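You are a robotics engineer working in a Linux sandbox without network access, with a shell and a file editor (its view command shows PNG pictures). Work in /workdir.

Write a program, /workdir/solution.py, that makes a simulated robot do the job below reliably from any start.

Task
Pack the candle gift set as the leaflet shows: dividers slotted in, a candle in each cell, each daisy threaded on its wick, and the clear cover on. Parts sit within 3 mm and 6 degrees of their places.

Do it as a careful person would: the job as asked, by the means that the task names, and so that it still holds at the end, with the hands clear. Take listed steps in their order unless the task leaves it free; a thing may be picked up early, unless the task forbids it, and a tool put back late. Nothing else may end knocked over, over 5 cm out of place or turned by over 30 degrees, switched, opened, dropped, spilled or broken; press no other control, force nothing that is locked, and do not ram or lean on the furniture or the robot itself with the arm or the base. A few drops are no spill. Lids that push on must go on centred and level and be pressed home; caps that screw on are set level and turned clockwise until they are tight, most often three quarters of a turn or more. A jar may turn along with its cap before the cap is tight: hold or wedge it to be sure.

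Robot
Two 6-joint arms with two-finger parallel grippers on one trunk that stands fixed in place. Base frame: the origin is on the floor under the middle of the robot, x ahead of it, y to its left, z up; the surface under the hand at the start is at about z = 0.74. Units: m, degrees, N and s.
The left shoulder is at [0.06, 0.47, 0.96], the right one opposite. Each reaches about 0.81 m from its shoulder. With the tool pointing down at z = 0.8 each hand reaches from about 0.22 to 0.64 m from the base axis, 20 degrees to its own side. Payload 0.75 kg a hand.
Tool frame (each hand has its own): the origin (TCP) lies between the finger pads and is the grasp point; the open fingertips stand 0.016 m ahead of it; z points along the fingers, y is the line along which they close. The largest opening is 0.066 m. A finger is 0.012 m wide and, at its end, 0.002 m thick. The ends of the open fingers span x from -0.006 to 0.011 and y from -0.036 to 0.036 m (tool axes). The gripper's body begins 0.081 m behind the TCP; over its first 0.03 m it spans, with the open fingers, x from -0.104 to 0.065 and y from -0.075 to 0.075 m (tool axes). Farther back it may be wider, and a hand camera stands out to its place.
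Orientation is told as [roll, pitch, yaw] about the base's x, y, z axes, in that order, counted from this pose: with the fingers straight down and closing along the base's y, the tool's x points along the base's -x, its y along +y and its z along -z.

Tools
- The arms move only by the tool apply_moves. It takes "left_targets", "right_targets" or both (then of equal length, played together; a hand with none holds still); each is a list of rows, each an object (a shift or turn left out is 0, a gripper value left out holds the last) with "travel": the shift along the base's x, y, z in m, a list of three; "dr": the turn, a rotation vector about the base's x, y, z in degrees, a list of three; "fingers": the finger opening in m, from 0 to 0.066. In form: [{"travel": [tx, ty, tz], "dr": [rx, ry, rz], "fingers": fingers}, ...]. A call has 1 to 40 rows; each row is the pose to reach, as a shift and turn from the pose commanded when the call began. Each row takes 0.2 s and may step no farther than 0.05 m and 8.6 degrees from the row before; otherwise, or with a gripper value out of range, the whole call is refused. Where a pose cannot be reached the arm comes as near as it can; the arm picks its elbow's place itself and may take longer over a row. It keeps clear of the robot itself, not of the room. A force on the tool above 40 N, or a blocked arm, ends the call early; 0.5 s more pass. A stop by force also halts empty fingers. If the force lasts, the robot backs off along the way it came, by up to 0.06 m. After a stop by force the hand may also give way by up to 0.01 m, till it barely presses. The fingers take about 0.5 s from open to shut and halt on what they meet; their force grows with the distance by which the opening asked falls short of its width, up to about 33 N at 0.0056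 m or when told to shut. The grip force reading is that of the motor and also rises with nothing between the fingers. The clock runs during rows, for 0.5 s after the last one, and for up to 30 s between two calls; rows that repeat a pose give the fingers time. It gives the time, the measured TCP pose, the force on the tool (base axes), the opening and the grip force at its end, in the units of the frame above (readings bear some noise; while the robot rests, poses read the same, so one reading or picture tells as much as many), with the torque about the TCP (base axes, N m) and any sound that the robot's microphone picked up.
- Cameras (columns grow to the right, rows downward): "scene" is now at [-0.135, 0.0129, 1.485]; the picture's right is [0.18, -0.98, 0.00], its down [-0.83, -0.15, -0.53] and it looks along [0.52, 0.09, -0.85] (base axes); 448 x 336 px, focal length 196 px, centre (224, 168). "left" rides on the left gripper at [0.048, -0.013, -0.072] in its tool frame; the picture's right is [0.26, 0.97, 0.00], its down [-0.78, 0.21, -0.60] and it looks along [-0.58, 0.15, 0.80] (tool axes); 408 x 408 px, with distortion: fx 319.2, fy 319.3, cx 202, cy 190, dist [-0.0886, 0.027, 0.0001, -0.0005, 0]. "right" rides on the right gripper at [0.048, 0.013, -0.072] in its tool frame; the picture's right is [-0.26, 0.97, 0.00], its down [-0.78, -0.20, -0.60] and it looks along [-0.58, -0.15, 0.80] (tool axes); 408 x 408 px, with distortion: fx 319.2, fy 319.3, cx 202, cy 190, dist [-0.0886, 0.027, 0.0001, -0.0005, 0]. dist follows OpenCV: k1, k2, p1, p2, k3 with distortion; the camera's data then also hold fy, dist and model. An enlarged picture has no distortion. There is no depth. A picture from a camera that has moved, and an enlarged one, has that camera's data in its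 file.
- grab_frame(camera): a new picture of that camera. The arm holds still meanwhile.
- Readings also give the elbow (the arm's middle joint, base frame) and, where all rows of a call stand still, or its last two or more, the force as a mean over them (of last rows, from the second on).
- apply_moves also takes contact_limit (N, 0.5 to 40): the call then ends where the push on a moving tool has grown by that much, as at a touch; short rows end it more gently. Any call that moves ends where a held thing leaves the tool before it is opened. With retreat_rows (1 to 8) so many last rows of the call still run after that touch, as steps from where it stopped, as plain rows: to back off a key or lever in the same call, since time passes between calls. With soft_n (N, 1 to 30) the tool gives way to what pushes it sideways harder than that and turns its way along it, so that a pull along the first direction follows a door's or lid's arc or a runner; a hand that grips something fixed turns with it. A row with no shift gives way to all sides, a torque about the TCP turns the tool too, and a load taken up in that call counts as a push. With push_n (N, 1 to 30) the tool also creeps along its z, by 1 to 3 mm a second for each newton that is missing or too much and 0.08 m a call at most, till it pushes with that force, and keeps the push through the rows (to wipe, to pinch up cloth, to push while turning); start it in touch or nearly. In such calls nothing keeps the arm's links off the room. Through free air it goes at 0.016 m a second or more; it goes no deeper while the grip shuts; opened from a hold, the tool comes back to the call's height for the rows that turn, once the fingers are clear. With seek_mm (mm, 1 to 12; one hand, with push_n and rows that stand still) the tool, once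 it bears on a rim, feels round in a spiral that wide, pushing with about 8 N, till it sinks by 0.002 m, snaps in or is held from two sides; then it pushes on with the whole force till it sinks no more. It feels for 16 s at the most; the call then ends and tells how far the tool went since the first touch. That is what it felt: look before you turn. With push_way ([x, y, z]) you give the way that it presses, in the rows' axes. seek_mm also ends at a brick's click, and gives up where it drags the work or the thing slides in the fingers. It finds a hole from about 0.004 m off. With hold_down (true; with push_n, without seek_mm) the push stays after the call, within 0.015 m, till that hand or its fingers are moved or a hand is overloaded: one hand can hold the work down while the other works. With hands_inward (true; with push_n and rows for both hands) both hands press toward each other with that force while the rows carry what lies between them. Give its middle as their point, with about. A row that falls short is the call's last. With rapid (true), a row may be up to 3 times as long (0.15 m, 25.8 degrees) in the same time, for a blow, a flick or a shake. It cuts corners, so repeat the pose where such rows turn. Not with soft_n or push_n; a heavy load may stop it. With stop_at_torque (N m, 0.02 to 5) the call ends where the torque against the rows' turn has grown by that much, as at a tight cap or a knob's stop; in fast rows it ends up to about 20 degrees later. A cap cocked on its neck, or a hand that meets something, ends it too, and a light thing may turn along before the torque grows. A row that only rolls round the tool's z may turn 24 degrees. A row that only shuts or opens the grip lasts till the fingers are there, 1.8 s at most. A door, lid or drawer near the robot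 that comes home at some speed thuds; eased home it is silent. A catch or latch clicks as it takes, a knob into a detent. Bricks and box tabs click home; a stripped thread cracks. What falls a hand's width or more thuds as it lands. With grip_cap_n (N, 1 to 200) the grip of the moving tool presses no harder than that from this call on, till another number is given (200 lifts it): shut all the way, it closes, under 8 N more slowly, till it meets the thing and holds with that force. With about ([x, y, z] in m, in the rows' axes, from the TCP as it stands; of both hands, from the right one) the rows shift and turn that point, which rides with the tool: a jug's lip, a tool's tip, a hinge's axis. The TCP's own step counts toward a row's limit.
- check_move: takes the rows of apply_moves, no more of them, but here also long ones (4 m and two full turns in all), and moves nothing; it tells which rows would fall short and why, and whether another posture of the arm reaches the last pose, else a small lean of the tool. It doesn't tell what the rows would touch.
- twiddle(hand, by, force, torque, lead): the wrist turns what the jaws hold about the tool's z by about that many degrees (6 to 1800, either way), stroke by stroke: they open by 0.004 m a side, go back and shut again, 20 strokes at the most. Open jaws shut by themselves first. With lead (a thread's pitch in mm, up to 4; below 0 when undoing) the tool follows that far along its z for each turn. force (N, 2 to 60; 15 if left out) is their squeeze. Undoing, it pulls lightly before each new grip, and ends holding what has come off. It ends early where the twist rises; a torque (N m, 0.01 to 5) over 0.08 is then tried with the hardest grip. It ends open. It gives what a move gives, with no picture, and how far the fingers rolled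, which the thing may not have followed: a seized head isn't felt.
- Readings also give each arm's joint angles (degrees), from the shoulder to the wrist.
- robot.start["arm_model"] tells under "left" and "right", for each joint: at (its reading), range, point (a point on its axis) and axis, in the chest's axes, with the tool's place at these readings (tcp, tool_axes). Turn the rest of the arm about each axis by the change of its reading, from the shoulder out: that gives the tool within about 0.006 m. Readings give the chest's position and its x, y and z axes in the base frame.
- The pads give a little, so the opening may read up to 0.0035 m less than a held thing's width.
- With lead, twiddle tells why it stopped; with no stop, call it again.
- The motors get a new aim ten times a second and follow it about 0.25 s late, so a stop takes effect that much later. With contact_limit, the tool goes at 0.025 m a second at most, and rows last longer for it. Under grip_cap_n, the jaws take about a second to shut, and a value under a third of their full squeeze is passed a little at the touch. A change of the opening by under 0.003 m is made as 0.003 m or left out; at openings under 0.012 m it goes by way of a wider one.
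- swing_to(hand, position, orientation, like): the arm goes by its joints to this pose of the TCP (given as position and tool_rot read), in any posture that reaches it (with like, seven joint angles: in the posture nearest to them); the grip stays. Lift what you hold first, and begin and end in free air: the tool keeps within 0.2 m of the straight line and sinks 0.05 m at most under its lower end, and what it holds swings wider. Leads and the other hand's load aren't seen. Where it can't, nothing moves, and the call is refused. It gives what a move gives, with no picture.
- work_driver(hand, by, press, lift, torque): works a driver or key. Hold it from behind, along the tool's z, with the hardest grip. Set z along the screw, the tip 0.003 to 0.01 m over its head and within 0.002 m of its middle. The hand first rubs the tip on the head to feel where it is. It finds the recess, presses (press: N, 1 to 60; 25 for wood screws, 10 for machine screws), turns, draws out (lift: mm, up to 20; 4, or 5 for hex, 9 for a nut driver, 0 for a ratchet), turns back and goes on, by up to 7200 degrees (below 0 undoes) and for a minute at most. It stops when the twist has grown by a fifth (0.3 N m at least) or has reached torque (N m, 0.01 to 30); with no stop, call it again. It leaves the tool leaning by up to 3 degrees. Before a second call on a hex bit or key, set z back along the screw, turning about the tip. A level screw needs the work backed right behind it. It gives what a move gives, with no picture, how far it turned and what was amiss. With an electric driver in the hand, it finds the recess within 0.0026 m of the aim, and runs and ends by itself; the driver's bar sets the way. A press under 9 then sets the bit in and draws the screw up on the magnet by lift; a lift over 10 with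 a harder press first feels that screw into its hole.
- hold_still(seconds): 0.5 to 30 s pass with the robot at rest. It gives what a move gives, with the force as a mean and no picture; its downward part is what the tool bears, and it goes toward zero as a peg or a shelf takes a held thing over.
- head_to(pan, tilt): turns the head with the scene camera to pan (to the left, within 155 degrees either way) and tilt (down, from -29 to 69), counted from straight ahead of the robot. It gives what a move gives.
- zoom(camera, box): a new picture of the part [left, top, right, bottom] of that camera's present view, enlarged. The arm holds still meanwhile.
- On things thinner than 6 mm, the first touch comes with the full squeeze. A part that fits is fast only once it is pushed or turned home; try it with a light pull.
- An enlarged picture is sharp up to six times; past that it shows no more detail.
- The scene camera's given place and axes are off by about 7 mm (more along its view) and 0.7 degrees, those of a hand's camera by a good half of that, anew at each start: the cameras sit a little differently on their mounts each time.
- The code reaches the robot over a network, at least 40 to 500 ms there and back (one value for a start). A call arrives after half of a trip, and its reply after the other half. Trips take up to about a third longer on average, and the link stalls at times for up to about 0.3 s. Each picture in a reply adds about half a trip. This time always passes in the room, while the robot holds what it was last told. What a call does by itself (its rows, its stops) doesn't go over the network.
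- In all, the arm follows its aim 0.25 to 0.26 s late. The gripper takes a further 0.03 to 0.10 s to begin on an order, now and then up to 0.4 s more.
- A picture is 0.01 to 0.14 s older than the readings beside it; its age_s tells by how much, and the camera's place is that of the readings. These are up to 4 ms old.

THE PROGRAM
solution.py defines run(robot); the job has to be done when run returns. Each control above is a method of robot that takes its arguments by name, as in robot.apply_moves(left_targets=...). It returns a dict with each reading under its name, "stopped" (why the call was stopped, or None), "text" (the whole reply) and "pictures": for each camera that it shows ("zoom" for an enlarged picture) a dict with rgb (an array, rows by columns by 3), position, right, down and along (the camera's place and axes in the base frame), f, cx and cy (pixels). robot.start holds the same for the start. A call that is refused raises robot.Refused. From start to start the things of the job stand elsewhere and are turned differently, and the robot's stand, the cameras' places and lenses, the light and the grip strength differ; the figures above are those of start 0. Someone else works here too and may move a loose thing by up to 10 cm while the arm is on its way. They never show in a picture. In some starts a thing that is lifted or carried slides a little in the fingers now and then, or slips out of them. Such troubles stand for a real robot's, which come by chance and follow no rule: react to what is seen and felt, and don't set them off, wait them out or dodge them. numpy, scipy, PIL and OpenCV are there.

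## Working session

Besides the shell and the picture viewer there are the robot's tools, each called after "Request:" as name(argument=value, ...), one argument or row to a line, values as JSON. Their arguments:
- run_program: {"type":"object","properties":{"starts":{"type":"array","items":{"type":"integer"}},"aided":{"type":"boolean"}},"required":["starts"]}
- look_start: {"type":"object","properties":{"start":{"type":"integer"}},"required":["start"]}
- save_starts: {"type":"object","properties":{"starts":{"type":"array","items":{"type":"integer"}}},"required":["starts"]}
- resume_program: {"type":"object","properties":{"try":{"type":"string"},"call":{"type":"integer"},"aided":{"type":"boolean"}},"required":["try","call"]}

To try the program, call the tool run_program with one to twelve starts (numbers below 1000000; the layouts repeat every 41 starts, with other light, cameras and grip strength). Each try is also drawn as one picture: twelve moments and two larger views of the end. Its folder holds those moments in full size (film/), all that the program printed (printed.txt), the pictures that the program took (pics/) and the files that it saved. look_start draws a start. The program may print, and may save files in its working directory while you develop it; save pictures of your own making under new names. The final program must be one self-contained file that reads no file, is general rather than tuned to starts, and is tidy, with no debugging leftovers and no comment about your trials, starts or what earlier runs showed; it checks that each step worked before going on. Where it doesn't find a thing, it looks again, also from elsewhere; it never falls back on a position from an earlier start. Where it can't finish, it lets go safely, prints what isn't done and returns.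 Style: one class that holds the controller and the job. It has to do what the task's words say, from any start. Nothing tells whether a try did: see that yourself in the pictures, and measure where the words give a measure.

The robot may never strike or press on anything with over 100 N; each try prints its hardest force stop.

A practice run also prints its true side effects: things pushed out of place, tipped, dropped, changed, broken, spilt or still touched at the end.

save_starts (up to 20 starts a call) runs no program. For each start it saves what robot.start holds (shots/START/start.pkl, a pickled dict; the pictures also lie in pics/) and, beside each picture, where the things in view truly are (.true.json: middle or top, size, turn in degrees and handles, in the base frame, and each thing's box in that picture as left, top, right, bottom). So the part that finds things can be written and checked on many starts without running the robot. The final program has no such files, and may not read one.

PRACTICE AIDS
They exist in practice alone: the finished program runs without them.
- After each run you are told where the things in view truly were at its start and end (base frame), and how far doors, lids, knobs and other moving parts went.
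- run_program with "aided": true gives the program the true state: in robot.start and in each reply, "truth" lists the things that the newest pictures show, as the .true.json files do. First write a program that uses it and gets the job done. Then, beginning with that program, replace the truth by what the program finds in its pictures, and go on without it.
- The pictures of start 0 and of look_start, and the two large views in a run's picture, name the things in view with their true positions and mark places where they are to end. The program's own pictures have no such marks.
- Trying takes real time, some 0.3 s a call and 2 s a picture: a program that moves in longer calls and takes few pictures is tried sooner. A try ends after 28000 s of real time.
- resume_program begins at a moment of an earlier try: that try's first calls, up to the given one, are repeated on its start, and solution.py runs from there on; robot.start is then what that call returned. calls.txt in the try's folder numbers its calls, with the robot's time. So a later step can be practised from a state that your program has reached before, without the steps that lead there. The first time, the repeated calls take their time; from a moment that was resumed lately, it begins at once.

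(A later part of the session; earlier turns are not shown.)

```bash
cd /workdir; cat src/a_base.py src/c_arms.py
```

```text
"""Pack the candle gift set: dividers, candles, daisies and the clear cover.

Lengths are in metres, angles in degrees, and poses are 4 x 4 matrices. A "step" is a
shift and a rotation vector, six numbers in the axes of the pose that it is applied to.
"""
from functools import lru_cache
from itertools import product
from types import SimpleNamespace as Bag

import cv2
import numpy as np
from numpy.linalg import inv, norm
from scipy.spatial.transform import Rotation

BOARD, TABLE = 0.749, 0.740         # heights of the work board and of the table under it
UP = np.array([0.0, 0.0, 1.0])
DOWN = np.diag([-1.0, 1.0, -1.0])   # axes of a tool that points straight down
TIP = 0.016                         # the fingertips stand this far ahead of the TCP
WRIST = 0.2                         # the wrist lies this far behind the TCP
WIDE = 0.066


# ---------------------------------------------------------------------------- geometry

def turn(vector):
    return cv2.Rodrigues(np.radians(np.asarray(vector, float)))[0]


def pose(place=(0.0, 0.0, 0.0), axes=np.eye(3)):
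    result = np.eye(4)
    result[:3, :3], result[:3, 3] = axes, place
    return result


def level(x, y, z, yaw=0.0):
    return pose((x, y, z), turn((0, 0, yaw)))


def stepped(start, step):
    return start @ pose(step[:3], turn(step[3:]))


def step_between(start, end):
    relative = inv(start) @ end
    return np.r_[relative[:3, 3], Rotation.from_matrix(relative[:3, :3]).as_rotvec(degrees=True)]


def shifted(start, shift):
    return pose(start[:3, 3] + shift, start[:3, :3])


def twisted(frame, angle):
    return stepped(frame, (0, 0, 0, 0, 0, angle))


def untwisted(frame, like):
    """The frame, turned about its own z to lie nearest to another."""
    return twisted(frame, step_between(frame, like)[5])


def carry(frame, points):
    return np.asarray(points, float) @ frame[:3, :3].T + frame[:3, 3]


def unit(vectors):
    return vectors / np.maximum(norm(vectors, axis=-1, keepdims=True), 1e-12)


def heading(vector):
    return np.degrees(np.arctan2(vector[1], vector[0]))


def tilt_of(frame):
    return np.degrees(np.arccos(np.clip(frame[2, 2], -1, 1)))


def circle(radius, height, angles):
    angles = np.radians(angles)
    return np.stack(np.broadcast_arrays(radius * np.cos(angles), radius * np.sin(angles), height), -1)


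def lattice(xs, ys, zs):
    return np.array(list(product(np.atleast_1d(xs), np.atleast_1d(ys), np.atleast_1d(zs))), float)


def gripper_gap(points, opening):
    """Rough distance from points, given in the tool frame, to the gripper."""
    x, y, back = points[..., 0], np.abs(points[..., 1]), TIP - points[..., 2]
    up = np.clip(back, 0, 0.06)
    finger = np.max([-back, opening / 2 - y, 0.95 * (y - opening / 2 - 0.0015 - 0.4 * up),
                     0.9 * (x - 0.004 - 0.5 * up), 0.9 * (-x - 0.004 - 0.4 * up)], axis=0)
    body = np.max([0.092 - back, y - 0.078, x - 0.04, -x - 0.105], axis=0)
    camera = np.max([0.08 - back, y - 0.03, x - 0.07, -x], axis=0)
    return np.min([finger, body, camera], axis=0)


# ---------------------------------------------------------------------------- pictures

def camera_pose(picture):
    u, _, v = np.linalg.svd(np.array([picture["right"], picture["down"], picture["along"]], float).T)
    return pose(picture["position"], u @ v)


def make_view(picture, place):
    """A picture with its lens and the camera's pose.

    `tone` is its logarithm, `grain` the doubled direction of its edges, and `free` marks the usable pixels.
    """
    tone = np.log(cv2.GaussianBlur(np.asarray(picture["rgb"], np.float32), (0, 0), 0.6) + 8)
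    x, y = (cv2.Sobel(tone, cv2.CV_32F, 1 - k, k, scale=0.125) for k in (0, 1))
    grain = np.stack([(x * x - y * y).sum(2), (2 * x * y).sum(2)], -1) / ((x * x + y * y).sum(2, keepdims=True) + 0.0016)
    return Bag(rgb=np.asarray(picture["rgb"]), tone=tone, slopes=(x, y), grain=grain, free=np.ones(tone.shape[:2], np.float32), pose=place,
               focal=np.array([picture["f"], picture.get("fy", picture["f"])]),
               centre=np.array([picture["cx"], picture["cy"]]) - 0.5,
               lens=np.array(picture.get("dist", np.zeros(5)), float))


def project(view, points):
    local = (points - view.pose[:3, 3]) @ view.pose[:3, :3]
    xy = local[..., :2] / np.maximum(local[..., 2:], 1e-3)
    if view.lens.any():
        k1, k2, p1, p2, k3 = view.lens
        x, y = xy[..., 0], xy[..., 1]
        r2 = np.minimum(x * x + y * y, 1.5)
        gain = 1 + r2 * (k1 + r2 * (k2 + r2 * k3))
        xy = np.stack([x * gain + 2 * p1 * x * y + p2 * (r2 + 2 * x * x),
                       y * gain + 2 * p2 * x * y + p1 * (r2 + 2 * y * y)], -1)
    return xy * view.focal + view.centre


def rays(view, pixels):
    flat = (np.asarray(pixels, float).reshape(-1, 1, 2) - view.centre) / view.focal
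    xy = cv2.undistortPoints(flat, np.eye(3), view.lens).reshape(-1, 2)
    return unit(np.c_[xy, np.ones(len(xy))] @ view.pose[:3, :3].T).reshape(np.shape(pixels)[:-1] + (3,))


def sample(image, pixels):
    """Interpolated values of an image; zero outside it."""
    flat = np.asarray(pixels, np.float32).reshape(-1, 2)
    count = len(flat)
    flat = np.vstack([flat, np.zeros((1024 - count % 1024, 2), np.float32)]).reshape(-1, 1024, 2)
    values = cv2.remap(image, flat, None, cv2.INTER_LINEAR).reshape((-1,) + image.shape[2:])
    return values[:count].reshape(np.shape(pixels)[:-1] + image.shape[2:])


def pixel_size(view, point):
    return norm(point - view.pose[:3, 3]) / view.focal[0]


def copied(view):
    return Bag(**{**vars(view), "free": view.free.copy()})


def off_centre(view, points):
    """How far points lie from a view's middle: 0.5 is its border."""
    return np.abs(project(view, points) / view.free.shape[::-1] - 0.5).max(-1)


def hide_points(view, points):
    """Rule out the part of a view that a convex body with these points covers."""
    ahead = (points - view.pose[:3, 3]) @ view.pose[:3, 2] > 0.01
    if ahead.any():
        outline = cv2.convexHull(np.clip(project(view, points[ahead]), -9000, 9000).astype(np.int32))
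        cv2.fillConvexPoly(view.free, outline, 0)
        cv2.polylines(view.free, [outline], True, 0, 3)


def hide_edges(view, model, place):
    points, tangents, _ = model(view, place)
    ends = project(view, carry(place, points[:, None] + np.array([[-0.007], [0.007]]) * tangents[:, None]))
    cv2.polylines(view.free, np.clip(ends, -9000, 9000).round().astype(np.int32), False, 0, 4)


def hide_fingers(view, tool, opening):
    blade = np.linspace([(-2.7, -0.2, 16), (7, -0.2, 16), (7, 2.5, 16)], [(-24.5, 5.6, -45), (10, 12, -45), (19.6, 28, -45)], 8)
    finger = 1e-3 * np.vstack([*blade, (-12, 80, -30), (-60, 80, -50), (-60, 12, -50)]) + (0, opening / 2, 0)
    pair = np.array([finger, finger * (1, -1, 1)])
    for solid in pair if opening > 0.008 else [np.vstack(pair)]:
        hide_points(view, carry(tool, solid))


def hide_arms(view):
    """Rule out the nearly black arms in the view of another camera."""
    light = cv2.blur(view.rgb.max(2), (3, 3))
    view.free[cv2.erode(light, np.ones((5, 5), np.uint8)) < 0.36 * np.median(light)] = 0


# ---------------------------------------------------------------------------- fitting
# A model is a function of a view and a pose. It gives the thing's edges that show in the
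# view: points and tangents in the thing's own frame, and the change of colour across each,
# which is zero for an edge that may be lighter on either side.

def edge_normals(view, place, points, tangents):
    pixels = project(view, carry(place, points))
    along = project(view, carry(place, points + 1e-4 * tangents)) - pixels
    return pixels, unit(along[:, ::-1] * [-1, 1])


def usable_edges(view, model, place):
    points, tangents, change = model(view, place)
    pixels, normals = edge_normals(view, place, points, tangents)
    keep = (sample(view.free, pixels + 2 * normals) > 0.99) & (sample(view.free, pixels - 2 * normals) > 0.99)
    return points[keep], pixels[keep], normals[keep], unit(change[keep])


def edge_offsets(view, pixels, normals, change, reach):
    """How far along each normal the picture shows that change of colour; NaN where it doesn't."""
    gap = max(1, int(reach / 5))
    along = 0.5 * np.arange(-int(2 * reach) - gap - 1, int(2 * reach) + gap + 2)
    line = pixels[:, None] + along[:, None] * normals[:, None]
    side = 1.5 * (normals[:, ::-1] * [1, -1])[:, None]
    colour = sum(np.exp(sample(view.tone, line + k * side)) for k in (-1, 0, 1))
    either = ~change.any(1, keepdims=True)
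    profile = np.einsum("nkc,nc->nk", colour / colour.mean(1, keepdims=True), change + 0.5 * either)
    free = sample(view.free, line + side) * sample(view.free, line - side) > 0.99
    slope = np.where(free[:, 2 * gap:] & free[:, :-2 * gap], profile[:, 2 * gap:] - profile[:, :-2 * gap], np.nan)
    slope = np.where(either, np.abs(slope), slope)
    before, here, after = slope[:, :-2], slope[:, 1:-1], slope[:, 2:]
    along = along[gap + 1:-gap - 1]
    peak = (here >= before) & (here > after) & (here > 0.025)
    merit = np.sqrt(np.where(peak, here, 0)) * np.exp(-(along / reach) ** 2)
    best = np.arange(len(merit)), merit.argmax(1)
    vertex = 0.25 * (before - after)[best] / np.minimum((before - 2 * here + after)[best], -1e-9)
    return np.where(merit[best] > 0, along[best[1]] + vertex, np.nan)


def fit(views, model, start, spread, reaches, prior=None, grain=0.00012):
    """Draw a model onto the edges in the views, searching `reaches` (m) to either side in turn.

    The pose may leave `prior` (or `start`) by steps spread @ u with u of about unit size.
    The result tells the pose, how sharply it is known, and what share of the edges agreed.
    """
    spread = np.diag(spread) if np.ndim(spread) == 1 else spread
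    prior = start if prior is None else prior
    u = np.linalg.lstsq(spread, step_between(prior, start), rcond=None)[0]
    probes = np.diag([1e-5] * 3 + [0.01] * 3)
    place = stepped(prior, spread @ u)
    for reach in reaches:
        found, expected = [], 0
        for view in views:
            points, pixels, normals, change = usable_edges(view, model, place)
            if len(points):
                size = pixel_size(view, carry(place, points.mean(0)))
                width = max(reach / size, 2.0)
                offsets = edge_offsets(view, pixels, normals, change, width)
                seen = np.isfinite(offsets)
                found.append((view, points[seen], (pixels + offsets[:, None] * normals)[seen], normals[seen],
                              max(width / 6, grain / size, 0.3)))
                expected += len(points)
        if sum(len(entry[1]) for entry in found) < 6:
            return Bag(pose=place, sharpness=np.zeros((6, 6)), share=0.0, count=0)

        def misses(trial):
            return np.concatenate([((project(v, carry(trial, p)) - at) * n).sum(1) / noise
                                   for v, p, at, n, noise in found])

        for _ in range(4):
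            miss = misses(place)
            slopes = np.stack([(misses(stepped(place, p)) - miss) / p.sum() for p in probes], 1)
            weighted = slopes.T / (1 + miss ** 2) * min(1, 30 / len(miss))     # neighbouring points err alike
            sharpness = weighted @ slopes
            u -= np.linalg.solve(spread.T @ sharpness @ spread + np.eye(len(u)), spread.T @ weighted @ miss + u)
            place = stepped(prior, spread @ u)
    count = int((np.abs(misses(place)) < 2).sum())
    return Bag(pose=place, sharpness=sharpness, share=count / expected, count=count)


def edge_strength(view, pixels, normals, change, width):
    """How strongly, from -1 to 1, the blurred picture shows each edge at each of many sets of pixels."""
    def blurred(image, where):
        return sample(cv2.GaussianBlur(image * view.free[..., None], (0, 0), width), pixels[:, where])

    signed, strength, (nx, ny) = change.any(1), np.zeros(pixels.shape[:2]), np.float32(normals.T)
    strength[:, signed] = 6 * width * sum(np.einsum("mnc,nc->mn", blurred(slope, signed), np.float32(change * n[:, None])[signed])
                                          for slope, n in zip(view.slopes, (nx, ny)))
    strength[:, ~signed] = 2.5 * np.einsum("mnc,cn->mn", blurred(view.grain, ~signed), np.array([nx * nx - ny * ny, 2 * nx * ny])[:, ~signed])
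    return np.tanh(strength)


def sweep(view, model, start, shifts, blur, count=70):
    """How well a model matches a view when it is moved from a pose by each of many shifts."""
    points, tangents, change = model(view, start)
    some = np.random.default_rng(0).permutation(len(points))[:count]
    if len(some) < 20:
        return np.zeros(len(shifts))
    normals = edge_normals(view, start, points[some], tangents[some])[1]
    pixels = project(view, carry(start, points[some]) + shifts[:, None])
    width = max(blur / pixel_size(view, start[:3, 3]), 0.7)
    return edge_strength(view, pixels, normals, unit(change[some]), width).mean(1)


def hunt(views, model, start, spread, blurs):
    """Search widely for a model's pose: draw many poses, keep the best, draw again among them."""
    spread = np.diag(spread) if np.ndim(spread) == 1 else spread
    chance = np.random.default_rng(0)
    draws, place = 1.3 * chance.standard_normal((2500, spread.shape[1])), start
    for blur in blurs:
        steps, merit = draws @ spread.T, -0.2 * (draws ** 2).sum(1)
        turns = Rotation.from_rotvec(steps[:, 3:], degrees=True).as_matrix()
        for view in views:
            points, _, normals, change = usable_edges(view, model, place)
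            some = chance.permutation(len(points))[:250]
            if len(some):
                pixels = project(view, carry(start, points[some] @ turns.transpose(0, 2, 1) + steps[:, None, :3]))
                width = max(blur / pixel_size(view, start[:3, 3]), 0.7)
                merit += edge_strength(view, pixels, normals[some], change[some], width).sum(1)
        best = draws[np.argsort(-merit)[:40]]
        place = stepped(start, spread @ best[0])
        scatter = chance.standard_normal((1000, 40)) @ (best - best.mean(0)) / 40 ** 0.5
        draws = np.vstack([best, best[chance.integers(0, 20, 1000)] + 0.8 * scatter])
    return place


def find(views, model, start, spread, blur, grain=0.00012):
    """Hunt for a model from a given blur down, and then fit it."""
    place = hunt(views, model, start, spread, blur * np.array([1, 0.5, 0.25, 0.15]))
    return fit(views, model, place, spread, blur * np.array([0.4, 0.2, 0.12]), start, grain)


def leeway(place, pivot, shifts, turns, spin=0.0, axes=np.eye(3)):
    """The spread of a pose that may shift along and turn about axes through a pivot, and spin about its own z."""
    local = place[:3, :3].T @ axes
    spread = np.block([[local * shifts, np.radians(np.cross(pivot, local.T).T) * turns], [0 * local, local * turns]])
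    return np.c_[spread, (0, 0, 0, 0, 0, spin)]


# ---------------------------------------------------------------------------- the arms

JOINTS = [0, 1, 3, 4, 5, 6]     # the third of the seven joints is fixed
REACH = 0.594                   # the farthest that the wrist goes from the shoulder
# How far an arm may differ from its readings: joint zeros, a step of its foot, a step of its tool.
DOUBT = np.array([0.5, 0.7, 1.0, 2.5, 2.5, 2.5, 0.015, 0.015, 0.006, 0.1, 0.1, 1.0] + [0.001] * 3 + [0.2] * 3)


def read_pose(reply, hand):
    axes = Rotation.from_euler("xyz", reply[hand + "_tool_rot"], degrees=True).as_matrix() @ DOWN
    return pose(reply[hand + "_position"], axes)


def make_arm(start, hand):
    model, chest = start["arm_model"][hand], np.array(start["chest position"])
    u, _, v = np.linalg.svd(np.array(model["tool_axes"]).T)
    points, picture = np.array(model["point"])[JOINTS] + chest, start["pictures"][hand]
    mount = inv(read_pose(start, hand)) @ camera_pose(picture)
    return Bag(hand=hand, points=points, axes=unit(np.array(model["axis"])[JOINTS]), shoulder=points[1],
               zero=np.array(model["at"])[JOINTS], home=pose(model["tcp"] + chest, u @ v),
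               limits=np.array(model["range"])[JOINTS], errors=np.zeros(18), spread=np.diag(DOUBT),
               stated_mount=mount, mount=mount, lens=make_view(picture, mount),
               command=read_pose(start, hand), held=None)


def forward(arm, joints):
    """The tool's pose as it would be read, and its shift and turn per degree of each joint."""
    frame, axes, points = np.eye(4), np.empty((6, 3)), np.empty((6, 3))
    for k in range(6):
        axes[k], points[k] = frame[:3, :3] @ arm.axes[k], carry(frame, arm.points[k])
        spin = turn(arm.axes[k] * (joints[k] - arm.zero[k]))
        frame = frame @ pose(arm.points[k] - spin @ arm.points[k], spin)
    frame = frame @ arm.home
    return frame, np.vstack([np.radians(np.cross(axes, frame[:3, 3] - points)).T, axes.T])


def inverse(arm, goal, joints):
    for _ in range(40):
        frame, slopes = forward(arm, joints)
        miss = step_between(frame, goal).reshape(2, 3) @ frame[:3, :3].T
        change = np.linalg.lstsq(slopes, miss.ravel(), rcond=None)[0]
        joints = joints + change * min(1, 15 / max(np.abs(change).max(), 1e-9))
        if np.abs(change).max() < 1e-3:
            return joints
    return None


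def foot_of(arm, errors):
    shoulder = pose(arm.shoulder)
    return stepped(shoulder, errors[6:12]) @ inv(shoulder)


def true_tool(arm, joints, errors=None):
    errors = arm.errors if errors is None else errors
    return stepped(foot_of(arm, errors) @ forward(arm, joints + errors[:6])[0], errors[12:])


def wrist_of(arm, tool):
    """The wrist's place from the shoulder, and the tool's roll out of the arm's plane."""
    wrist = tool[:3, 3] - WRIST * tool[:3, 2] - arm.shoulder - arm.errors[6:9]
    across = np.cross(UP, wrist)
    return wrist, np.degrees(np.arctan2(-across @ tool[:3, 0], across @ tool[:3, 1]))


def joints_for(arm, tool, near=None):
    """The joint readings at which the tool truly has this pose; None if there are none."""
    if near is None:
        wrist, roll = wrist_of(arm, tool)
        near = np.array([arm.axes[0, 2] * heading(wrist), 20, 80, 0, 60, -roll * arm.axes[5] @ arm.home[:3, 2]])
    goal = inv(foot_of(arm, arm.errors)) @ tool @ inv(stepped(np.eye(4), arm.errors[12:]))
    joints = inverse(arm, goal, near + arm.errors[:6])
    return None if joints is None else joints - arm.errors[:6]


def workable(arm, joints):
    """Whether a posture keeps off the joints' limits and off the wrist's dead point."""
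    if joints is None:
        return False
    wrist = carry(forward(arm, joints)[0], (0, 0, -WRIST)) - arm.shoulder
    return (norm(wrist) < REACH and norm(wrist[:2]) > 0.2 and joints[4] > 18 and abs(joints[3]) < 100
            and (np.abs(joints - arm.limits.mean(1)) < np.diff(arm.limits)[:, 0] / 2 - 4).all())


def line(arm, joints, tool):
    """Postures that lead the tool straight from a posture to a pose; None if it can't follow."""
    start, postures = true_tool(arm, joints), [joints]
    step = step_between(start, tool)
    for share in np.linspace(0, 1, int(norm(step[:3]) / 0.02 + norm(step[3:]) / 10) + 2)[1:]:
        postures.append(joints_for(arm, stepped(start, share * step), postures[-1]))
        if postures[-1] is None:
            return None
    return np.array(postures)


def leaning(bearing, lean, roll=0.0):
    """Axes of a tool whose tip leans from straight down toward a compass bearing."""
    return turn((0, 0, bearing)) @ turn((0, -lean, 0)) @ DOWN @ turn((0, 0, roll))


def motor_lead(arm, joints, ways):
    """How far the motors must be told beyond a posture, against weight and against friction."""
    tool, slopes = forward(arm, joints)
    levers = np.degrees(slopes[2])
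    wrist_lever = norm((tool[:3, 3] - WRIST * tool[:3, 2] - arm.shoulder)[:2])
    sag = np.array([0, 0.066 - 2.4 * wrist_lever, -0.47, 2.6 * levers[3], 0.9 * levers[4], 0])
    return sag + ways * np.array([0.13, 0.22 - 0.55 * sag[1], 0.38, 0, 0, 0])


def seen_slopes(arm, joints, thing):
    """A fixed thing's pose in the hand camera's frame, and how it changes with the arm's errors."""
    seen = [inv(true_tool(arm, joints, arm.errors + probe) @ arm.mount) @ thing
            for probe in np.vstack([np.zeros(18), np.diag(DOUBT * 1e-3)])]
    return seen[0], np.stack([step_between(seen[0], other) for other in seen[1:]], 1) / (DOUBT * 1e-3)


def calibrate(arm, sightings, thing):
    """Find the arm's errors that best explain its sightings of a thing at a known place."""
    slack = np.diag(np.square([0.00025] * 3 + [0.1] * 3))
    for lap in range(4):
        normal, pull = np.diag(DOUBT ** -2), arm.errors / DOUBT ** 2
        for sighting in sightings:
            seen, slopes = seen_slopes(arm, sighting.joints, thing)
            miss = step_between(sighting.seen, seen)
            weight = sighting.sharpness @ inv(np.eye(6) + slack @ sighting.sharpness)
            sighting.strain = miss @ weight @ miss
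            weight = weight / (1 + (lap > 1) * sighting.strain / 25)
            normal, pull = normal + slopes.T @ weight @ slopes, pull + slopes.T @ weight @ miss
        arm.errors = arm.errors - np.linalg.solve(normal, pull)
    arm.spread = np.linalg.cholesky(inv(normal))


# Views of the board for learning an arm: the point aimed at, the tool's bearing, lean and roll, the range.
STUDIES = [(-0.05, 0.03, 0, 5, 0, 0.33), (-0.08, 0.1, 30, 20, 0, 0.3), (-0.06, 0.0, -50, 0, 0, 0.26),
           (-0.1, 0.12, 0, -15, 0, 0.24), (-0.06, 0.08, 0, 12, 80, 0.24), (-0.06, 0.05, 0, 12, -90, 0.24),
           (-0.02, -0.06, 0, 25, 0, 0.24), (-0.1, -0.08, 45, 5, 0, 0.22)]
```

```bash
cd /workdir; cat src/b_models.py; cat load.py show.py
```

```text
# ---------------------------------------------------------------------------- the things

SHADES = {  # typical colour of a side and of a top
    "tray": ((150, 80, 110), (215, 150, 185)), "board": ((100, 70, 45), (125, 115, 150)),
    "table": ((100, 100, 100), (190, 192, 195)), "wood": ((105, 80, 50), (160, 130, 90)),
    "card": ((140, 130, 120), (205, 205, 200)), "ribbon": ((170, 40, 85), (215, 55, 110)),
    "over bevel": ((185, 115, 150), (215, 150, 185)), "under bevel": ((150, 80, 110), (185, 115, 150)),
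    "unknown": ((135, 120, 150), (135, 120, 150)), "screen": ((1, 1, 1), (1, 1, 1)),
}
FLOOR, WALL, PITCH = 0.005, 0.0274, 0.062   # the tray's floor and wall heights, and its cell size
CARD, THICK = 0.034, 0.0025                 # height and thickness of a divider


def box(middle, size, low, high, stuff):
    middle, half = np.array(middle, float), np.array(size) / 2
    return np.r_[middle - half, low], np.r_[middle + half, high], stuff


def tray_boxes():
    """The tray: its floor, its walls, whose outer edge is bevelled, and the ribs that take the dividers."""
    boxes = [box((0, 0), (0.1412, 0.2652), 0, FLOOR, "tray")]
    for side in (1, -1):
        for inner, outer, top, stuff in ((0.0619, 0.0625, WALL, "tray"), (0.0625, 0.0633, WALL, "over bevel"),
                                         (0.0633, 0.0646, 0.0246, "under bevel")):
            middle, thick = side * (inner + outer) / 2, outer - inner
            boxes += [box((middle, 0), (thick, 2 * (outer + PITCH)), FLOOR, top, stuff),
                      box((0, middle + side * PITCH), (2 * outer, thick), FLOOR, top, stuff)]
        for (rib, thick, top), way in product(((0.00265, 0.0021, 0.021), (0.00425, 0.0011, 0.026)), (1, -1)):
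            boxes.append(box((way * rib, side * 0.12175), (thick, 0.0043), FLOOR, top, "tray"))
            boxes += [box((side * 0.05975, k * PITCH + way * rib), (0.0043, thick), FLOOR, top, "tray") for k in (-1, 0, 1)]
    return boxes


def divider_boxes(long):
    """A divider that runs along y: a full strip, and a strip that the notches cut."""
    length, notches = (0.246, (-PITCH, 0, PITCH)) if long else (0.122, (0,))
    ends = [-length / 2] + [n + side * 0.00155 for n in notches for side in (-1, 1)] + [length / 2]
    full, cut = (0, CARD / 2) if long else (CARD / 2, 0)
    return [box((0, 0), (THICK, length), full, full + CARD / 2, "card")] + [
        box((0, (a + b) / 2), (THICK, b - a), cut, cut + CARD / 2, "card") for a, b in zip(ends[::2], ends[1::2])]


def moved_boxes(boxes, frame):
    corners = [carry(frame, [low, high]) for low, high, _ in boxes]
    return [(c.min(0), c.max(0), b[2]) for c, b in zip(corners, boxes)]


STANDS = [level(-0.107, 0, 0)] + [level(-0.148, y, 0) for y in (-0.155, 0, 0.155)]   # on the board
SLOTS = [level(0, 0, FLOOR)] + [level(0, k * PITCH, FLOOR, 90) for k in (-1, 0, 1)]  # in the tray
GROUND = [box((0, 0), (2, 2), -0.02, 0, "board")]
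TABLE_TOP = [box((0, 0), (2, 2), -0.03, TABLE - BOARD, "table")]


def stand_boxes():
    return [box(stand[:2, 3] + (side * 0.0048, end * (0.04 if k else 0.09)), (0.006, 0.012), 0, 0.012, "wood")
            for k, stand in enumerate(STANDS) for side in (1, -1) for end in (1, -1)]


def board_boxes(standing):
    """The work board and the dividers that stand on it, seen from the tray's usual place."""
    return [box((-0.06, 0), (0.318, 0.798), TABLE - BOARD, 0, "board")] + stand_boxes() + [
        part for k in standing for part in moved_boxes(divider_boxes(k == 0), STANDS[k])]


def cast(eye, ways, low, high):
    """Distance to the first box that each ray meets, that box, and whether it meets its top."""
    scale = (1 / np.where(np.abs(ways) < 1e-9, 1e-9, ways)).T[..., None]
    a, b = scale * (low - eye).T[:, None], scale * (high - eye).T[:, None]
    entries = np.minimum(a, b)
    enter = entries.max(0)
    distance = np.where((enter < np.maximum(a, b).min(0)) & (enter > 0), enter, 9.0)
    first = np.arange(len(ways)), distance.argmin(1)
    return distance[first], first[1], entries[2][first] == enter[first]


def box_model(boxes, scenery=(), spacing=0.004):
    """Model of a thing made of boxes. Scenery stands behind it or hides it, and isn't fitted."""
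    points, tangents = [], []
    for low, high, stuff in boxes:
        for axis, corner in product(range(3), product((0, 1), repeat=2)):
            length = high[axis] - low[axis]
            if length > 0.004:
                count, margin = int(length / (spacing * (3 if stuff == "board" else 1))) + 1, min(0.003 / length, 0.3)
                part = np.tile(np.insert(np.array(corner, float), axis, 0), (count, 1))
                part[:, axis] = np.linspace(margin, 1 - margin, count)
                points.append(low + part * (high - low))
                tangents.append(np.tile(np.eye(3)[axis], (count, 1)))
    points, tangents = np.vstack(points), np.vstack(tangents)
    every = list(boxes) + list(scenery) + [box((0, 0), (4, 4), -0.3, -0.2, "unknown")]
    low, high = (np.array([b[k] for b in every]) for k in (0, 1))
    shades = np.log(np.array([SHADES[b[2]] for b in every]) + 8.0)
    screens = np.array([b[2] == "screen" for b in every])

    def model(view, place):
        pixels, normals = edge_normals(view, place, points, tangents)
        near = np.flatnonzero(sample(view.free, pixels) > 0.99)
        if not len(near):
            return points[near], tangents[near], points[near]
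        eye = carry(inv(place), view.pose[:3, 3])
        (d1, box1, top1), (d2, box2, top2) = (
            cast(eye, rays(view, pixels[near] + side * normals[near]) @ place[:3, :3], low, high) for side in (0.2, -0.2))
        change = shades[box1, top1.astype(int)] - shades[box2, top2.astype(int)]
        shown = np.abs(np.minimum(d1, d2) - norm(points[near] - eye, axis=1)) < 0.002
        shown &= (norm(change, axis=1) > 0.1) & ~screens[box1] & ~screens[box2]
        return points[near[shown]], tangents[near[shown]], change[shown]

    return model


def finger_model(opening):
    """The outline of the two fingers as the hand's own camera sees it, in the tool frame."""
    outline = 1e-3 * np.array([(-17.03, 3.85, -24), (-2.73, -0.1, 16), (6.97, -0.03, 16),
                               (6.97, 2.32, 16), (13.19, 14.8, -14)]) + (0, opening / 2, 0)
    points, tangents = [], []
    for side, (k, count) in product((1, -1), ((0, 24), (1, 7), (3, 20))):
        a, b = outline[k:k + 2] * (1, side, 1)
        points.append(np.linspace(a, b, count + 2)[1:-1])
        tangents.append(np.tile(side * unit(b - a), (count, 1)))
    points, tangents = np.vstack(points), np.vstack(tangents)
    return lambda view, place: (points, tangents, -np.ones_like(points))


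RING = np.arange(2.5, 360, 5)
OUT, ALONG = circle(1, 0, RING), circle(1, 0, RING + 90)
WAX, WICK = 0.0491, 0.0691          # heights of a candle's wax and of its wick's tip
GLASS = (0, 0.007, 0.014, 0.021, 0.032, 0.047), (0.0123, 0.0128, 0.0168, 0.0193, 0.0205, 0.021)    # heights, radii
LID = 0.082                         # height of the cover's top
DARKER = -np.ones(3)
TINTS = {   # how each colour stands out from what is around it
    "ivory": (0.3, 1, 0.3), "lilac": (0, -1, 1), "ribbon": (0.35, -1, -0.55), "card": (-0.2, 1, -0.5),
    "orange": (0.8, 0, -1), "pink": (1, -1, 0), "teal": (-1, 0.6, 0.3),
}


def facing(view, place, parts):
    """A model's edges out of parts: points, tangents, a way across, the change of colour that way, which show."""
    points, tangents, across, change = (
        np.vstack([np.broadcast_to(part[k], part[0].shape)[np.broadcast_to(part[4], len(part[0]))] for part in parts])
        for k in range(4))
    if not len(points):
        return points, tangents, change
    pixels, normals = edge_normals(view, place, points, tangents)
    side = ((project(view, carry(place, points + 1e-4 * across)) - pixels) * normals).sum(1)
    clear = (np.abs(side) * pixel_size(view, place[:3, 3]) > 2e-5) | ~change.any(1)
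    return points[clear], tangents[clear], (np.sign(side)[:, None] * change)[clear]


def lobed(radius, swell, height, rise):
    """Points and tangents of a curve that follows a candle's six lobes."""
    def curve(angles):
        lobe = np.abs(np.cos(np.radians(3 * angles)))
        return circle(radius + swell * lobe ** 0.53, height + rise * lobe ** 0.6, angles)
    return curve(RING), unit(curve(RING + 0.5) - curve(RING - 0.5))


def candle_model(colour, packed):
    """The wax, the wick and the glass; the rim doesn't stand out once the candle is packed in its dark cell."""
    wax, outer, inner = lobed(0.01866, 0.00133, WAX, 0), *(lobed(r, 0.00187, 0.0492, 0.00587) for r in (0.02084, 0.01896))
    heights = np.linspace(0.002, 0.046, 23)[:, None]

    def model(view, place):
        eye = carry(inv(place), view.pose[:3, 3])
        way, side = unit(eye - WAX * UP), unit(np.cross(UP, eye))
        near, above = OUT @ way, way[2] > 0.15
        shadow = inner[0] + (inner[0] - eye) * (inner[0][:, 2:] - WAX) / max(eye[2] - 0.056, 0.001)
        gap = ((shadow - wax[0]) * OUT).sum(1)
        lying, stem = tilt_of(place) > 30, np.linspace(WAX + 0.002, WICK - 0.002, 8)[:, None] * UP
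        tint, rim = np.array(TINTS[colour]) * (not lying), DARKER * above
        parts = [(*wax, -OUT, tint, above & (gap > 0.0012 * (not packed))), (*inner, -OUT, -DARKER if lying else tint, above & (gap < 0))]
        if not packed:
            parts += [(*outer, -OUT, rim, (way[2] > -0.15) | (near > -0.1)), (*inner, OUT, rim, above & (gap > 0))]
        shown = way[2] > -0.3 if lying else above & ((stem[:, 2] - WAX) * norm(way[:2]) < 0.018 * way[2])
        parts += [(stem + 0.00123 * k * side, UP, k * side, tint, shown) for k in (1, -1)]
        parts += [(circle(0.00123, WAX, RING), ALONG, OUT, tint, above & (near > 0) & (RING % 30 < 5))]
        if lying and way[2] < 0.75:
            profile = [heights * UP + np.interp(heights, *GLASS) * k * side for k in (1, -1)]
            parts += [(edge, unit(np.gradient(edge, axis=0)), -k * side, DARKER * (heights < 0.006), True) for edge, k in zip(profile, (1, -1))]
            parts += [(circle(0.0123, 0, RING), ALONG, UP, DARKER, (near * way[2] > 0) & (RING % 10 < 5)),
                      (circle(0.0128, 0.007, RING), ALONG, -UP, DARKER, (near > 0.2) & (RING % 10 < 5)),
                      (*wax, UP, tint, (near > 0.3) & (RING % 10 < 5))]
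        return facing(view, place, parts)

    return model


def daisy_model(colour):
    hub = {"orange": (0, 1, -0.3), "pink": (0.2, 1, -1), "teal": (1, 0.2, -1)}[colour]

    def model(view, place):
        near = OUT @ unit(carry(inv(place), view.pose[:3, 3]))
        return facing(view, place, [(circle(0.00202, 0.009, RING), ALONG, OUT, (1, 1, 0.2), RING % 10 < 5),
                                    (circle(0.00511, 0.00833, RING), ALONG, -OUT, hub, near < 0.1),
                                    (circle(0.00511, 0.0067, RING), ALONG, -OUT, hub, near > 0.3)])

    return model


def prism(outline, half, axis):
    """The corners of the two faces of a body that is an outline (in mm) drawn out along an axis."""
    return 1e-3 * np.array([np.insert(np.array(outline, float), axis, end, 1) for end in (-half, half)])


def outline_model(prisms, tint, spacing):
    """Model of a thing of one colour that is made of prisms: its outline against whatever lies behind."""
    rims, points, tangents = [], [], []
    for faces in prisms:
        following = np.roll(faces, -1, 1)
        counts = (norm(following[0] - faces[0], axis=1) / 0.012).astype(int) + 1
        rims.append(np.hstack([np.linspace(faces[:, k], following[:, k], n, False, axis=1) for k, n in enumerate(counts)]))
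        for a, b in list(zip(faces.reshape(-1, 3), following.reshape(-1, 3))) + list(zip(*faces)):
            count = int(2 * (norm(b - a) / spacing) ** 0.6) + 1
            points.append(np.linspace(a, b, count + 2)[1:-1])
            tangents.append(np.tile(unit(b - a), (count, 1)))
    points, tangents = np.vstack(points), np.vstack(tangents)

    def model(view, place):
        cover = np.zeros(2 * np.array(view.free.shape), np.uint8)
        for rim in rims:
            world = carry(place, rim)
            ahead = ((world - view.pose[:3, 3]) @ view.pose[:3, 2] > 0.02).all(0)
            corners = np.round(32 * project(view, world)).astype(np.int32)
            for k in np.flatnonzero(ahead & np.roll(ahead, 1)):
                cv2.fillConvexPoly(cover, corners[[0, 0, 1, 1], [k - 1, k, k, k - 1]], 255, shift=4)
            for face in corners[:, ahead] if ahead.any() else ():
                cv2.fillPoly(cover, [face.copy()], 255, shift=4)
        pixels, normals = edge_normals(view, place, points, tangents)
        side = np.subtract(*(sample(cover, 2 * (pixels + k * normals)) / 255 for k in (1.2, -1.2)))
        shown = (np.abs(side) > 0.9) & ((carry(place, points) - view.pose[:3, 3]) @ view.pose[:3, 2] > 0.03)
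        return points[shown], tangents[shown], side[shown, None] * np.array(tint)

    return model


def card_model(long):
    """A divider, with its cut corners and the funnels of its notches."""
    half, notches = (123, (-62, 0, 62)) if long else (61, (0,))
    notch = np.array([(-3.55, 34), (-1.55, 29), (-1.55, 17), (1.55, 17), (1.55, 29), (3.55, 34)])
    end = np.array([(half - 2, 34), (half, 32), (half, 2), (half - 2, 0)])
    outline = np.vstack([notch + (y, 0) for y in notches] + [end, end[::-1] * (-1, 1)])
    return outline_model([prism(outline if long else (0, 34) - outline, 500 * THICK, 0)], TINTS["card"], 0.0012)


def ribbon_prisms():
    """The ribbon that runs round the cover, with its knot and two loops."""
    strips = [[(-69.1, 82), (69.1, 82), (69.1, 81), (-69.1, 81)]]
    strips += [[(x, 2.5), (x, 82), (x * 0.99, 82), (x * 0.99, 2.5)] for x in (-69.1, 69.1)]
    loop = np.array([(8, 86), (8, 92), (35, 95), (40, 92), (41, 88), (39, 84), (35, 83)])
    knot = [(-10, 82), (-10, 97), (-6, 101), (6, 101), (10, 97), (10, 82)]
    return [prism(strip, 7, 1) for strip in strips] + [prism(loop * (k, 1), 8, 0) for k in (1, -1)] + [prism(knot, 10, 0)]


@lru_cache(maxsize=None)
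def model_of(kind, colour, packed=False):
    if kind == "cover":
        return outline_model(ribbon_prisms(), TINTS[colour], 0.0025)
    if colour == "card":
        return card_model(kind == "long divider")
    return daisy_model(colour) if kind == "daisy" else candle_model(colour, packed)


def colour_seen(view, kind, place):
    """The colour of a daisy's petals or of a candle's wax."""
    ring = circle(0.009, 0.006 if kind == "daisy" else WAX - 0.003, RING)
    red, green, blue = np.median(sample(view.tone, project(view, carry(place, ring))), axis=0)
    if kind == "daisy":
        return "teal" if red < green else "orange" if blue < green else "pink"
    return "lilac" if (red + blue) / 2 - green > 0.23 else "ivory"


def fitted_tray(slots):
    return tray_boxes() + [part for k in slots for part in moved_boxes(divider_boxes(k == 0), SLOTS[k])]


@lru_cache(maxsize=None)
def tray_model(slots):
    return box_model(fitted_tray(slots), GROUND)


def screened(model, boxes, frame):
    """A model without the edges that some boxes hide."""
    low, high = (np.array([b[k] for b in boxes]) for k in (0, 1))

    def shown(view, place):
        points, tangents, change = model(view, place)
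        eye = carry(inv(frame), view.pose[:3, 3])
        ways = carry(inv(frame) @ place, points) - eye
        keep = cast(eye, unit(ways), low, high)[0] > norm(ways, axis=1) + 0.002
        return points[keep], tangents[keep], change[keep]

    return shown
import glob,pickle,sys,time,json
exec(''.join(open(f).read() for f in sorted(glob.glob('/workdir/src/*.py'))))
np.set_printoptions(precision=2,suppress=True,linewidth=220)
MM=np.array([1e3,1e3,1e3,1,1,1])
def draw(v,model,T,sc=1,flip=True):
    im=cv2.resize(v.rgb,None,fx=sc,fy=sc,interpolation=cv2.INTER_CUBIC)
    im=(im*(0.6+0.4*cv2.resize(v.free,None,fx=sc,fy=sc)[...,None])).astype(np.uint8)
    if model is not None:
      p,px,n,ch=usable_edges(v,model,T)
      if len(p):
        off=edge_offsets(v,px,n,ch,max(2,0.0004/pixel_size(v,T[:3,3])))
        for a,o in zip(px,off):
            a=(a+.5)*sc-.5;cv2.circle(im,(int(a[0]*16),int(a[1]*16)),12,(0,255,0) if abs(o)<max(.7,.00024/pixel_size(v,T[:3,3])) else (255,0,0),-1,cv2.LINE_AA,4)
    return np.ascontiguousarray((im[::-1,::-1] if flip and v.pose[2,1]>0 else im)[...,::-1])
def sheet(ims,cols,f='/workdir/tmp/a.png',labels=None):
    h=max(i.shape[0] for i in ims);w=max(i.shape[1] for i in ims);M=np.zeros((h*((len(ims)+cols-1)//cols),w*min(cols,len(ims)),3),np.uint8)
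    for k,i in enumerate(ims):
        y,x=k//cols*h,k%cols*w;M[y:y+i.shape[0],x:x+i.shape[1]]=i
        if labels: cv2.putText(M,str(labels[k]),(x+2,y+12),0,.42,(0,255,255),1,cv2.LINE_AA)
    cv2.imwrite(f,M)
def loadview(f):
    d=pickle.load(open(f,'rb'));v=make_view(d['picture'],d['pose']);v.free=d['free'].astype(np.float32);v.info=d;return v
import sys,glob,cv2,numpy as np,pickle,re
# show.py run [patterns...]  (fNNN overlays or vNNN raw views)
run=glob.glob(f'/workdir/runs/{sys.argv[1]}*')[0];ims=[];lab=[];cols=4;sz=None
for p in sorted(sys.argv[2:],key=lambda p:'=' not in p):
    if p.startswith('cols='): cols=int(p[5:]);continue
    if p.startswith('size='): sz=int(p[5:]);continue
    for f in sorted(glob.glob(f'{run}/{p}*')):
        if f.endswith('.pkl'):
            im=np.asarray(pickle.load(open(f,'rb'))['picture']['rgb'])[...,::-1];im=im[::-1,::-1] if len(im)==408 else im
        else: im=cv2.imread(f)
        if sz: im=cv2.resize(im,None,fx=sz/im.shape[1],fy=sz/im.shape[1],interpolation=cv2.INTER_AREA if sz<im.shape[1] else cv2.INTER_CUBIC)
        ims.append(im);lab.append(f.split('/')[-1][:-4])
h=max(i.shape[0] for i in ims);w=max(i.shape[1] for i in ims);M=np.zeros((h*((len(ims)+cols-1)//cols),w*min(cols,len(ims)),3),np.uint8)
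for k,i in enumerate(ims):
    y,x=k//cols*h,k%cols*w;M[y:y+i.shape[0],x:x+i.shape[1]]=i;cv2.putText(M,lab[k],(x+2,y+12),0,.42,(0,255,255),1,cv2.LINE_AA)
cv2.imwrite('/workdir/tmp/a.png',M)
```

```bash
cd /workdir; python3 score.py 032; ls runs | tail -8; grep -v miss runs/032_start19/log.txt | sed -n '/plan candle/,$p' | head -90 | cut -c1-260
```

```text
032_start0 ['END t1124'] STOP 0 LOST 0 FAILED ['candle', 'candle', 'candle', 'daisy', 'daisy', 'daisy', 'daisy', 'daisy']
     candle 1.6 0.2 1.0 1.0 0.8 1.6 0.8 | daisy 1.0 1.0 0.3 1.3 122.3! | div z[0, 0, 0, 0]
032_start17 ['END t511'] STOP 2 LOST 1 FAILED ['candle']
     candle 2.0 2.9 256.8! 209.3! 0.9 152.9! 0.3 2.5 | daisy 182.4! 105.2! 192.4! 103.2! 71.1! 81.3! | div z[0, 0, 0, 0]
032_start19 ['END t1048'] STOP 1 LOST 1 FAILED ['candle', 'candle', 'candle', 'candle', 'candle', 'candle', 'candle', 'candle', 'candle', 'candle', 'candle', 'candle', 'candle', 'candle', 'candle', 'candle', 'candle', 'candle', 'candle', 'candle', 'candle', 'candle', 'candle', 'candle', 'candle', 'candle', 'candle', 'candle', 'candle', 'candle']
     candle 307.2! 219.7! 271.8! 206.4! 2.3 283.6! 0.8 212.5! | daisy 251.9! 180.3! 181.8! 173.5! 149.2! 134.1! | div z[0, 0, 0, 0]
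032_start6 ['END t729'] STOP 0 LOST 0 FAILED ['daisy', 'daisy', 'daisy', 'daisy', 'daisy']
     candle 0.6 1.2 1.5 0.6 1.0 1.3 2.0 | daisy 201.8! 0.6 0.8 0.6 2.0 | div z[0, 0, 0, 0]
031_start0
031_start19
031_start2
031_start6
032_start0
032_start17
032_start19
032_start6
  plan candle lilac right direct [  25. -257.    0.] 0
  v082 locate 0.76 148 [-0.58 -0.12 -0.15] [ 0.06 -0.03  0.46]
  c154 t242 right at grasp [-0.17 -0.62 -0.08] [-0.32  0.45  0.04] lean 28 open 60.0 0.0 [-5.8, -2.8, 2.1]
  c155 t243 right gripped [ 1.96 -0.15  0.59] [ 0.07 -0.14 -0.08] lean 28 open 41.5 32.7 [-1.9, -1.8, 1.4]
  c156 t245 right lifted [ 1.41 -1.17 -3.22] [-0.12 -0.02 -0.15] lean 28 open 41.5 32.6 [0.0, 0.7, -4.4]
   STOP call 157 stopped in row 12 (right hand): the held thing left the tool; the commanded pose is now the measured one | [('left_opening', 0.066), ('left_grip_force', 0.1), ('right_opening', 0.0), ('right_grip_force', 23.0)]
  c157 t248 right LOST [0. 0. 0.] [0. 0. 0.] lean 28 open 0.0 23.0 [4.7, 4.3, 0.3]
  FAILED candle lilac 0
  v083 tray 0.87 1117 [-0.08 -0.12 -0.56] [-0.07  0.04 -0.23]
  try cover 0.69 [-80. 348.   0.] 0.0
  v091 locate 0.78 211 [3.48 1.25 0.99] [0.07 0.15 2.5 ]
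  try candle 0.49 [-107. -365.    0.] 0.0
  v084 locate 0.97 191 [ 0.45 -1.05  0.06] [-0.02 -0.01  5.8 ]
  try candle 0.45 [-207. -200.    0.] 0.0
  v085 locate 0.89 176 [ 0.38 -0.9   0.01] [-0.02 -0.01 -0.35]
  try candle 0.42 [  25. -365.    0.] 0.0
  v088 locate 0.94 182 [-0.81 -0.06 -0.09] [-0.01  0.   13.45]
  try candle 0.42 [ -40. -188.    0.] 0.0
  v089 locate 0.96 187 [ 0.07  0.57 -0.02] [  0.01  -0.02 -15.34]
  try candle 0.37 [  98. -393.    0.] 0.0
  v088 locate 0.95 185 [ 0.6  -0.42  0.23] [ 0.1  -0.16 15.81]
  try candle 0.31 [ 25. -93.   5.] 0.0
  v089 locate 0.85 167 [-0.01  0.37  0.  ] [-0.01 -0.01  1.99]
  try candle 0.25 [ -77. -305.    0.] 0.0
  v088 locate 0.96 188 [-1.38  0.91 -0.14] [-0.03 -0.   14.17]
  try candle 0.2 [  5. -98.   5.] 0.0
  v089 locate 0.48 24 [-4.42 -2.25 -0.42] [ 0.   -0.01 -2.09]
  try candle 0.2 [-227. -158.   -6.] 0.0
  v085 locate 0.26 44 [ 1.85  0.24 -0.05] [-0.6  -2.79  0.72]
  try daisy 0.97 [-180. -296.    0.] 0.0
  v084 locate 0.85 84 [ 0.07 -0.06 -0.15] [0.01 0.03 0.  ]
  try daisy 0.93 [-190.  174.    0.] 0.0
  v086 locate 0.88 87 [-0.91  0.19 -0.21] [-0.01  0.02  0.  ]
  try daisy 0.89 [-212.  -72.    0.] 0.0
  v085 locate 0.82 80 [-0.03 -0.91 -0.14] [0.   0.03 0.  ]
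  try daisy 0.86 [ 10. 226.   0.] 0.0
  v090 locate 0.84 86 [ 0.26 -0.77 -0.13] [-0.01  0.03  0.  ]
  try daisy 0.74 [-194. -150.    0.] 0.0
  v085 locate 0.78 76 [-0.98  0.03 -0.21] [0.   0.02 0.  ]
  try daisy 0.65 [-116.  216.    0.] 0.0
  v086 locate 0.77 78 [ 0.21 -0.85 -0.14] [-0.01  0.02  0.  ]
  try candle 0.45 [ 138. -285.   -9.] 45.0
  v089 locate 0.77 103 [-3.25  1.53  2.67] [15.36  5.76 12.42]
 surveyed t252 co.ri(-77, 349) ca.iv(-107, -366) ca.li(-207, -201) ca.iv(24, -365) ca.iv(-40, -187) ca.iv(98, -393) ca.li(25, -92) ca.iv(-79, -304) da.pi(-180, -296) da.pi(-191, 174) da.te(-212, -73) da.te(10, 225) da.or(-195, -150) da.or(-116, 215) ca.iv(110,
--- c167 t252
  plan candle ivory right direct [ -40. -187.   -0.] 0
  v092 locate 0.78 154 [-0.46 -0.14 -0.05] [ 0.04 -0.03 -0.35]
  c170 t272 right at grasp [ 2.29  2.   15.85] [ 0.94 -1.11  0.1 ] lean 28 open 60.0 0.0 [-4.6, -4.1, 1.9]
  FAILED candle ivory 0
  v093 tray 0.87 1075 [ 0.    0.06 -0.59] [-0.08  0.03 -0.02]
  try cover 0.68 [-80. 348.   0.] 0.0
  v101 locate 0.78 217 [3.45 1.25 1.1 ] [0.11 0.11 2.49]
  try candle 0.5 [-107. -365.    0.] 0.0
  v094 locate 0.97 191 [ 0.45 -1.05  0.05] [-0.01 -0.01  5.78]
  try candle 0.46 [-207. -200.    0.] 0.0
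  v095 locate 0.90 178 [ 0.38 -0.9   0.  ] [-0.02 -0.01 -0.37]
  try candle 0.42 [  25. -365.    0.] 0.0
  v098 locate 0.95 184 [-0.81 -0.07 -0.09] [-0.01  0.   13.4 ]
  try candle 0.42 [ -40. -188.    0.] 0.0
  v099 locate 0.96 187 [ 0.06  0.57 -0.02] [  0.01  -0.02 -15.34]
  try candle 0.37 [  98. -393.    0.] 0.0
  v098 locate 0.96 187 [ 0.6  -0.38  0.24] [ 0.13 -0.17 15.81]
  try candle 0.31 [ 25. -93.   5.] 0.0
  v099 locate 0.85 166 [-0.    0.37 -0.  ] [-0.01 -0.01  1.92]
  try candle 0.25 [ -77. -305.    0.] 0.0
  v098 locate 0.96 187 [-1.38  0.91 -0.14] [-0.03 -0.   14.15]
  try candle 0.2 [-227. -158.   -6.] 0.0
  v095 locate 0.26 44 [ 2.81  1.2  -0.03] [ 0.8  -3.53  0.97]
  try candle 0.2 [  5. -98.   5.] 0.0
  v099 locate 0.43 22 [-4.54 -2.3  -0.42] [ 0.01 -0.02 -2.55]
  try daisy 0.97 [-180. -296.    0.] 0.0
  v094 locate 0.85 84 [ 0.07 -0.05 -0.15] [0.01 0.03 0.  ]
  try daisy 0.93 [-190.  174.    0.] 0.0
  v096 locate 0.91 90 [-0.9   0.19 -0.22] [-0.01  0.02  0.  ]
  try daisy 0.89 [-212.  -74.    0.] 0.0
  v095 locate 0.84 81 [-0.03  1.07 -0.14] [0.   0.03 0.  ]
  try daisy 0.86 [ 10. 226.   0.] 0.0
  v100 locate 0.85 87 [ 0.24 -0.75 -0.13] [-0.01  0.03  0.  ]
  try daisy 0.74 [-194. -150.    0.] 0.0
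  v095 locate 0.78 76 [-0.98  0.04 -0.21] [0.   0.02 0.  ]
  try daisy 0.65 [-116.  216.    0.] 0.0
  v096 locate 0.76 77 [ 0.2  -0.85 -0.14] [-0.01  0.02  0.  ]
  try candle 0.45 [ 138. -285.   -9.] 45.0
  v099 locate 0.81 93 [-3.86  1.56  3.43] [16.57  5.95 13.51]
 surveyed t279 co.ri(-77, 349) ca.iv(-107, -366) ca.li(-207, -201) ca.iv(24, -365) ca.iv(-40, -187) ca.iv(98, -393) ca.li(25, -92) ca.iv(-79, -304) da.pi(-180, -296) da.pi(-191, 174) da.te(-212, -73) da.te(10, 225) da.or(-195, -150) da.or(-116, 215) ca.iv(109,
--- c183 t279
  plan candle ivory left direct [ -40. -187.   -0.] 0
  v102 locate 0.81 157 [-0.3   0.08  0.61] [-0.11 -0.08 -0.34]
  c186 t298 left at grasp [ 0.84 -1.54 -2.4 ] [0.02 0.21 0.21] lean 35 open 60.0 0.0 [-7.4, 10.2, 2.1]
  c187 t300 left gripped [ 0.32 -2.24 -2.11] [ 0.01  0.41 -0.21] lean 35 open 40.5 33.1 [-6.9, 10.3, 1.6]
```

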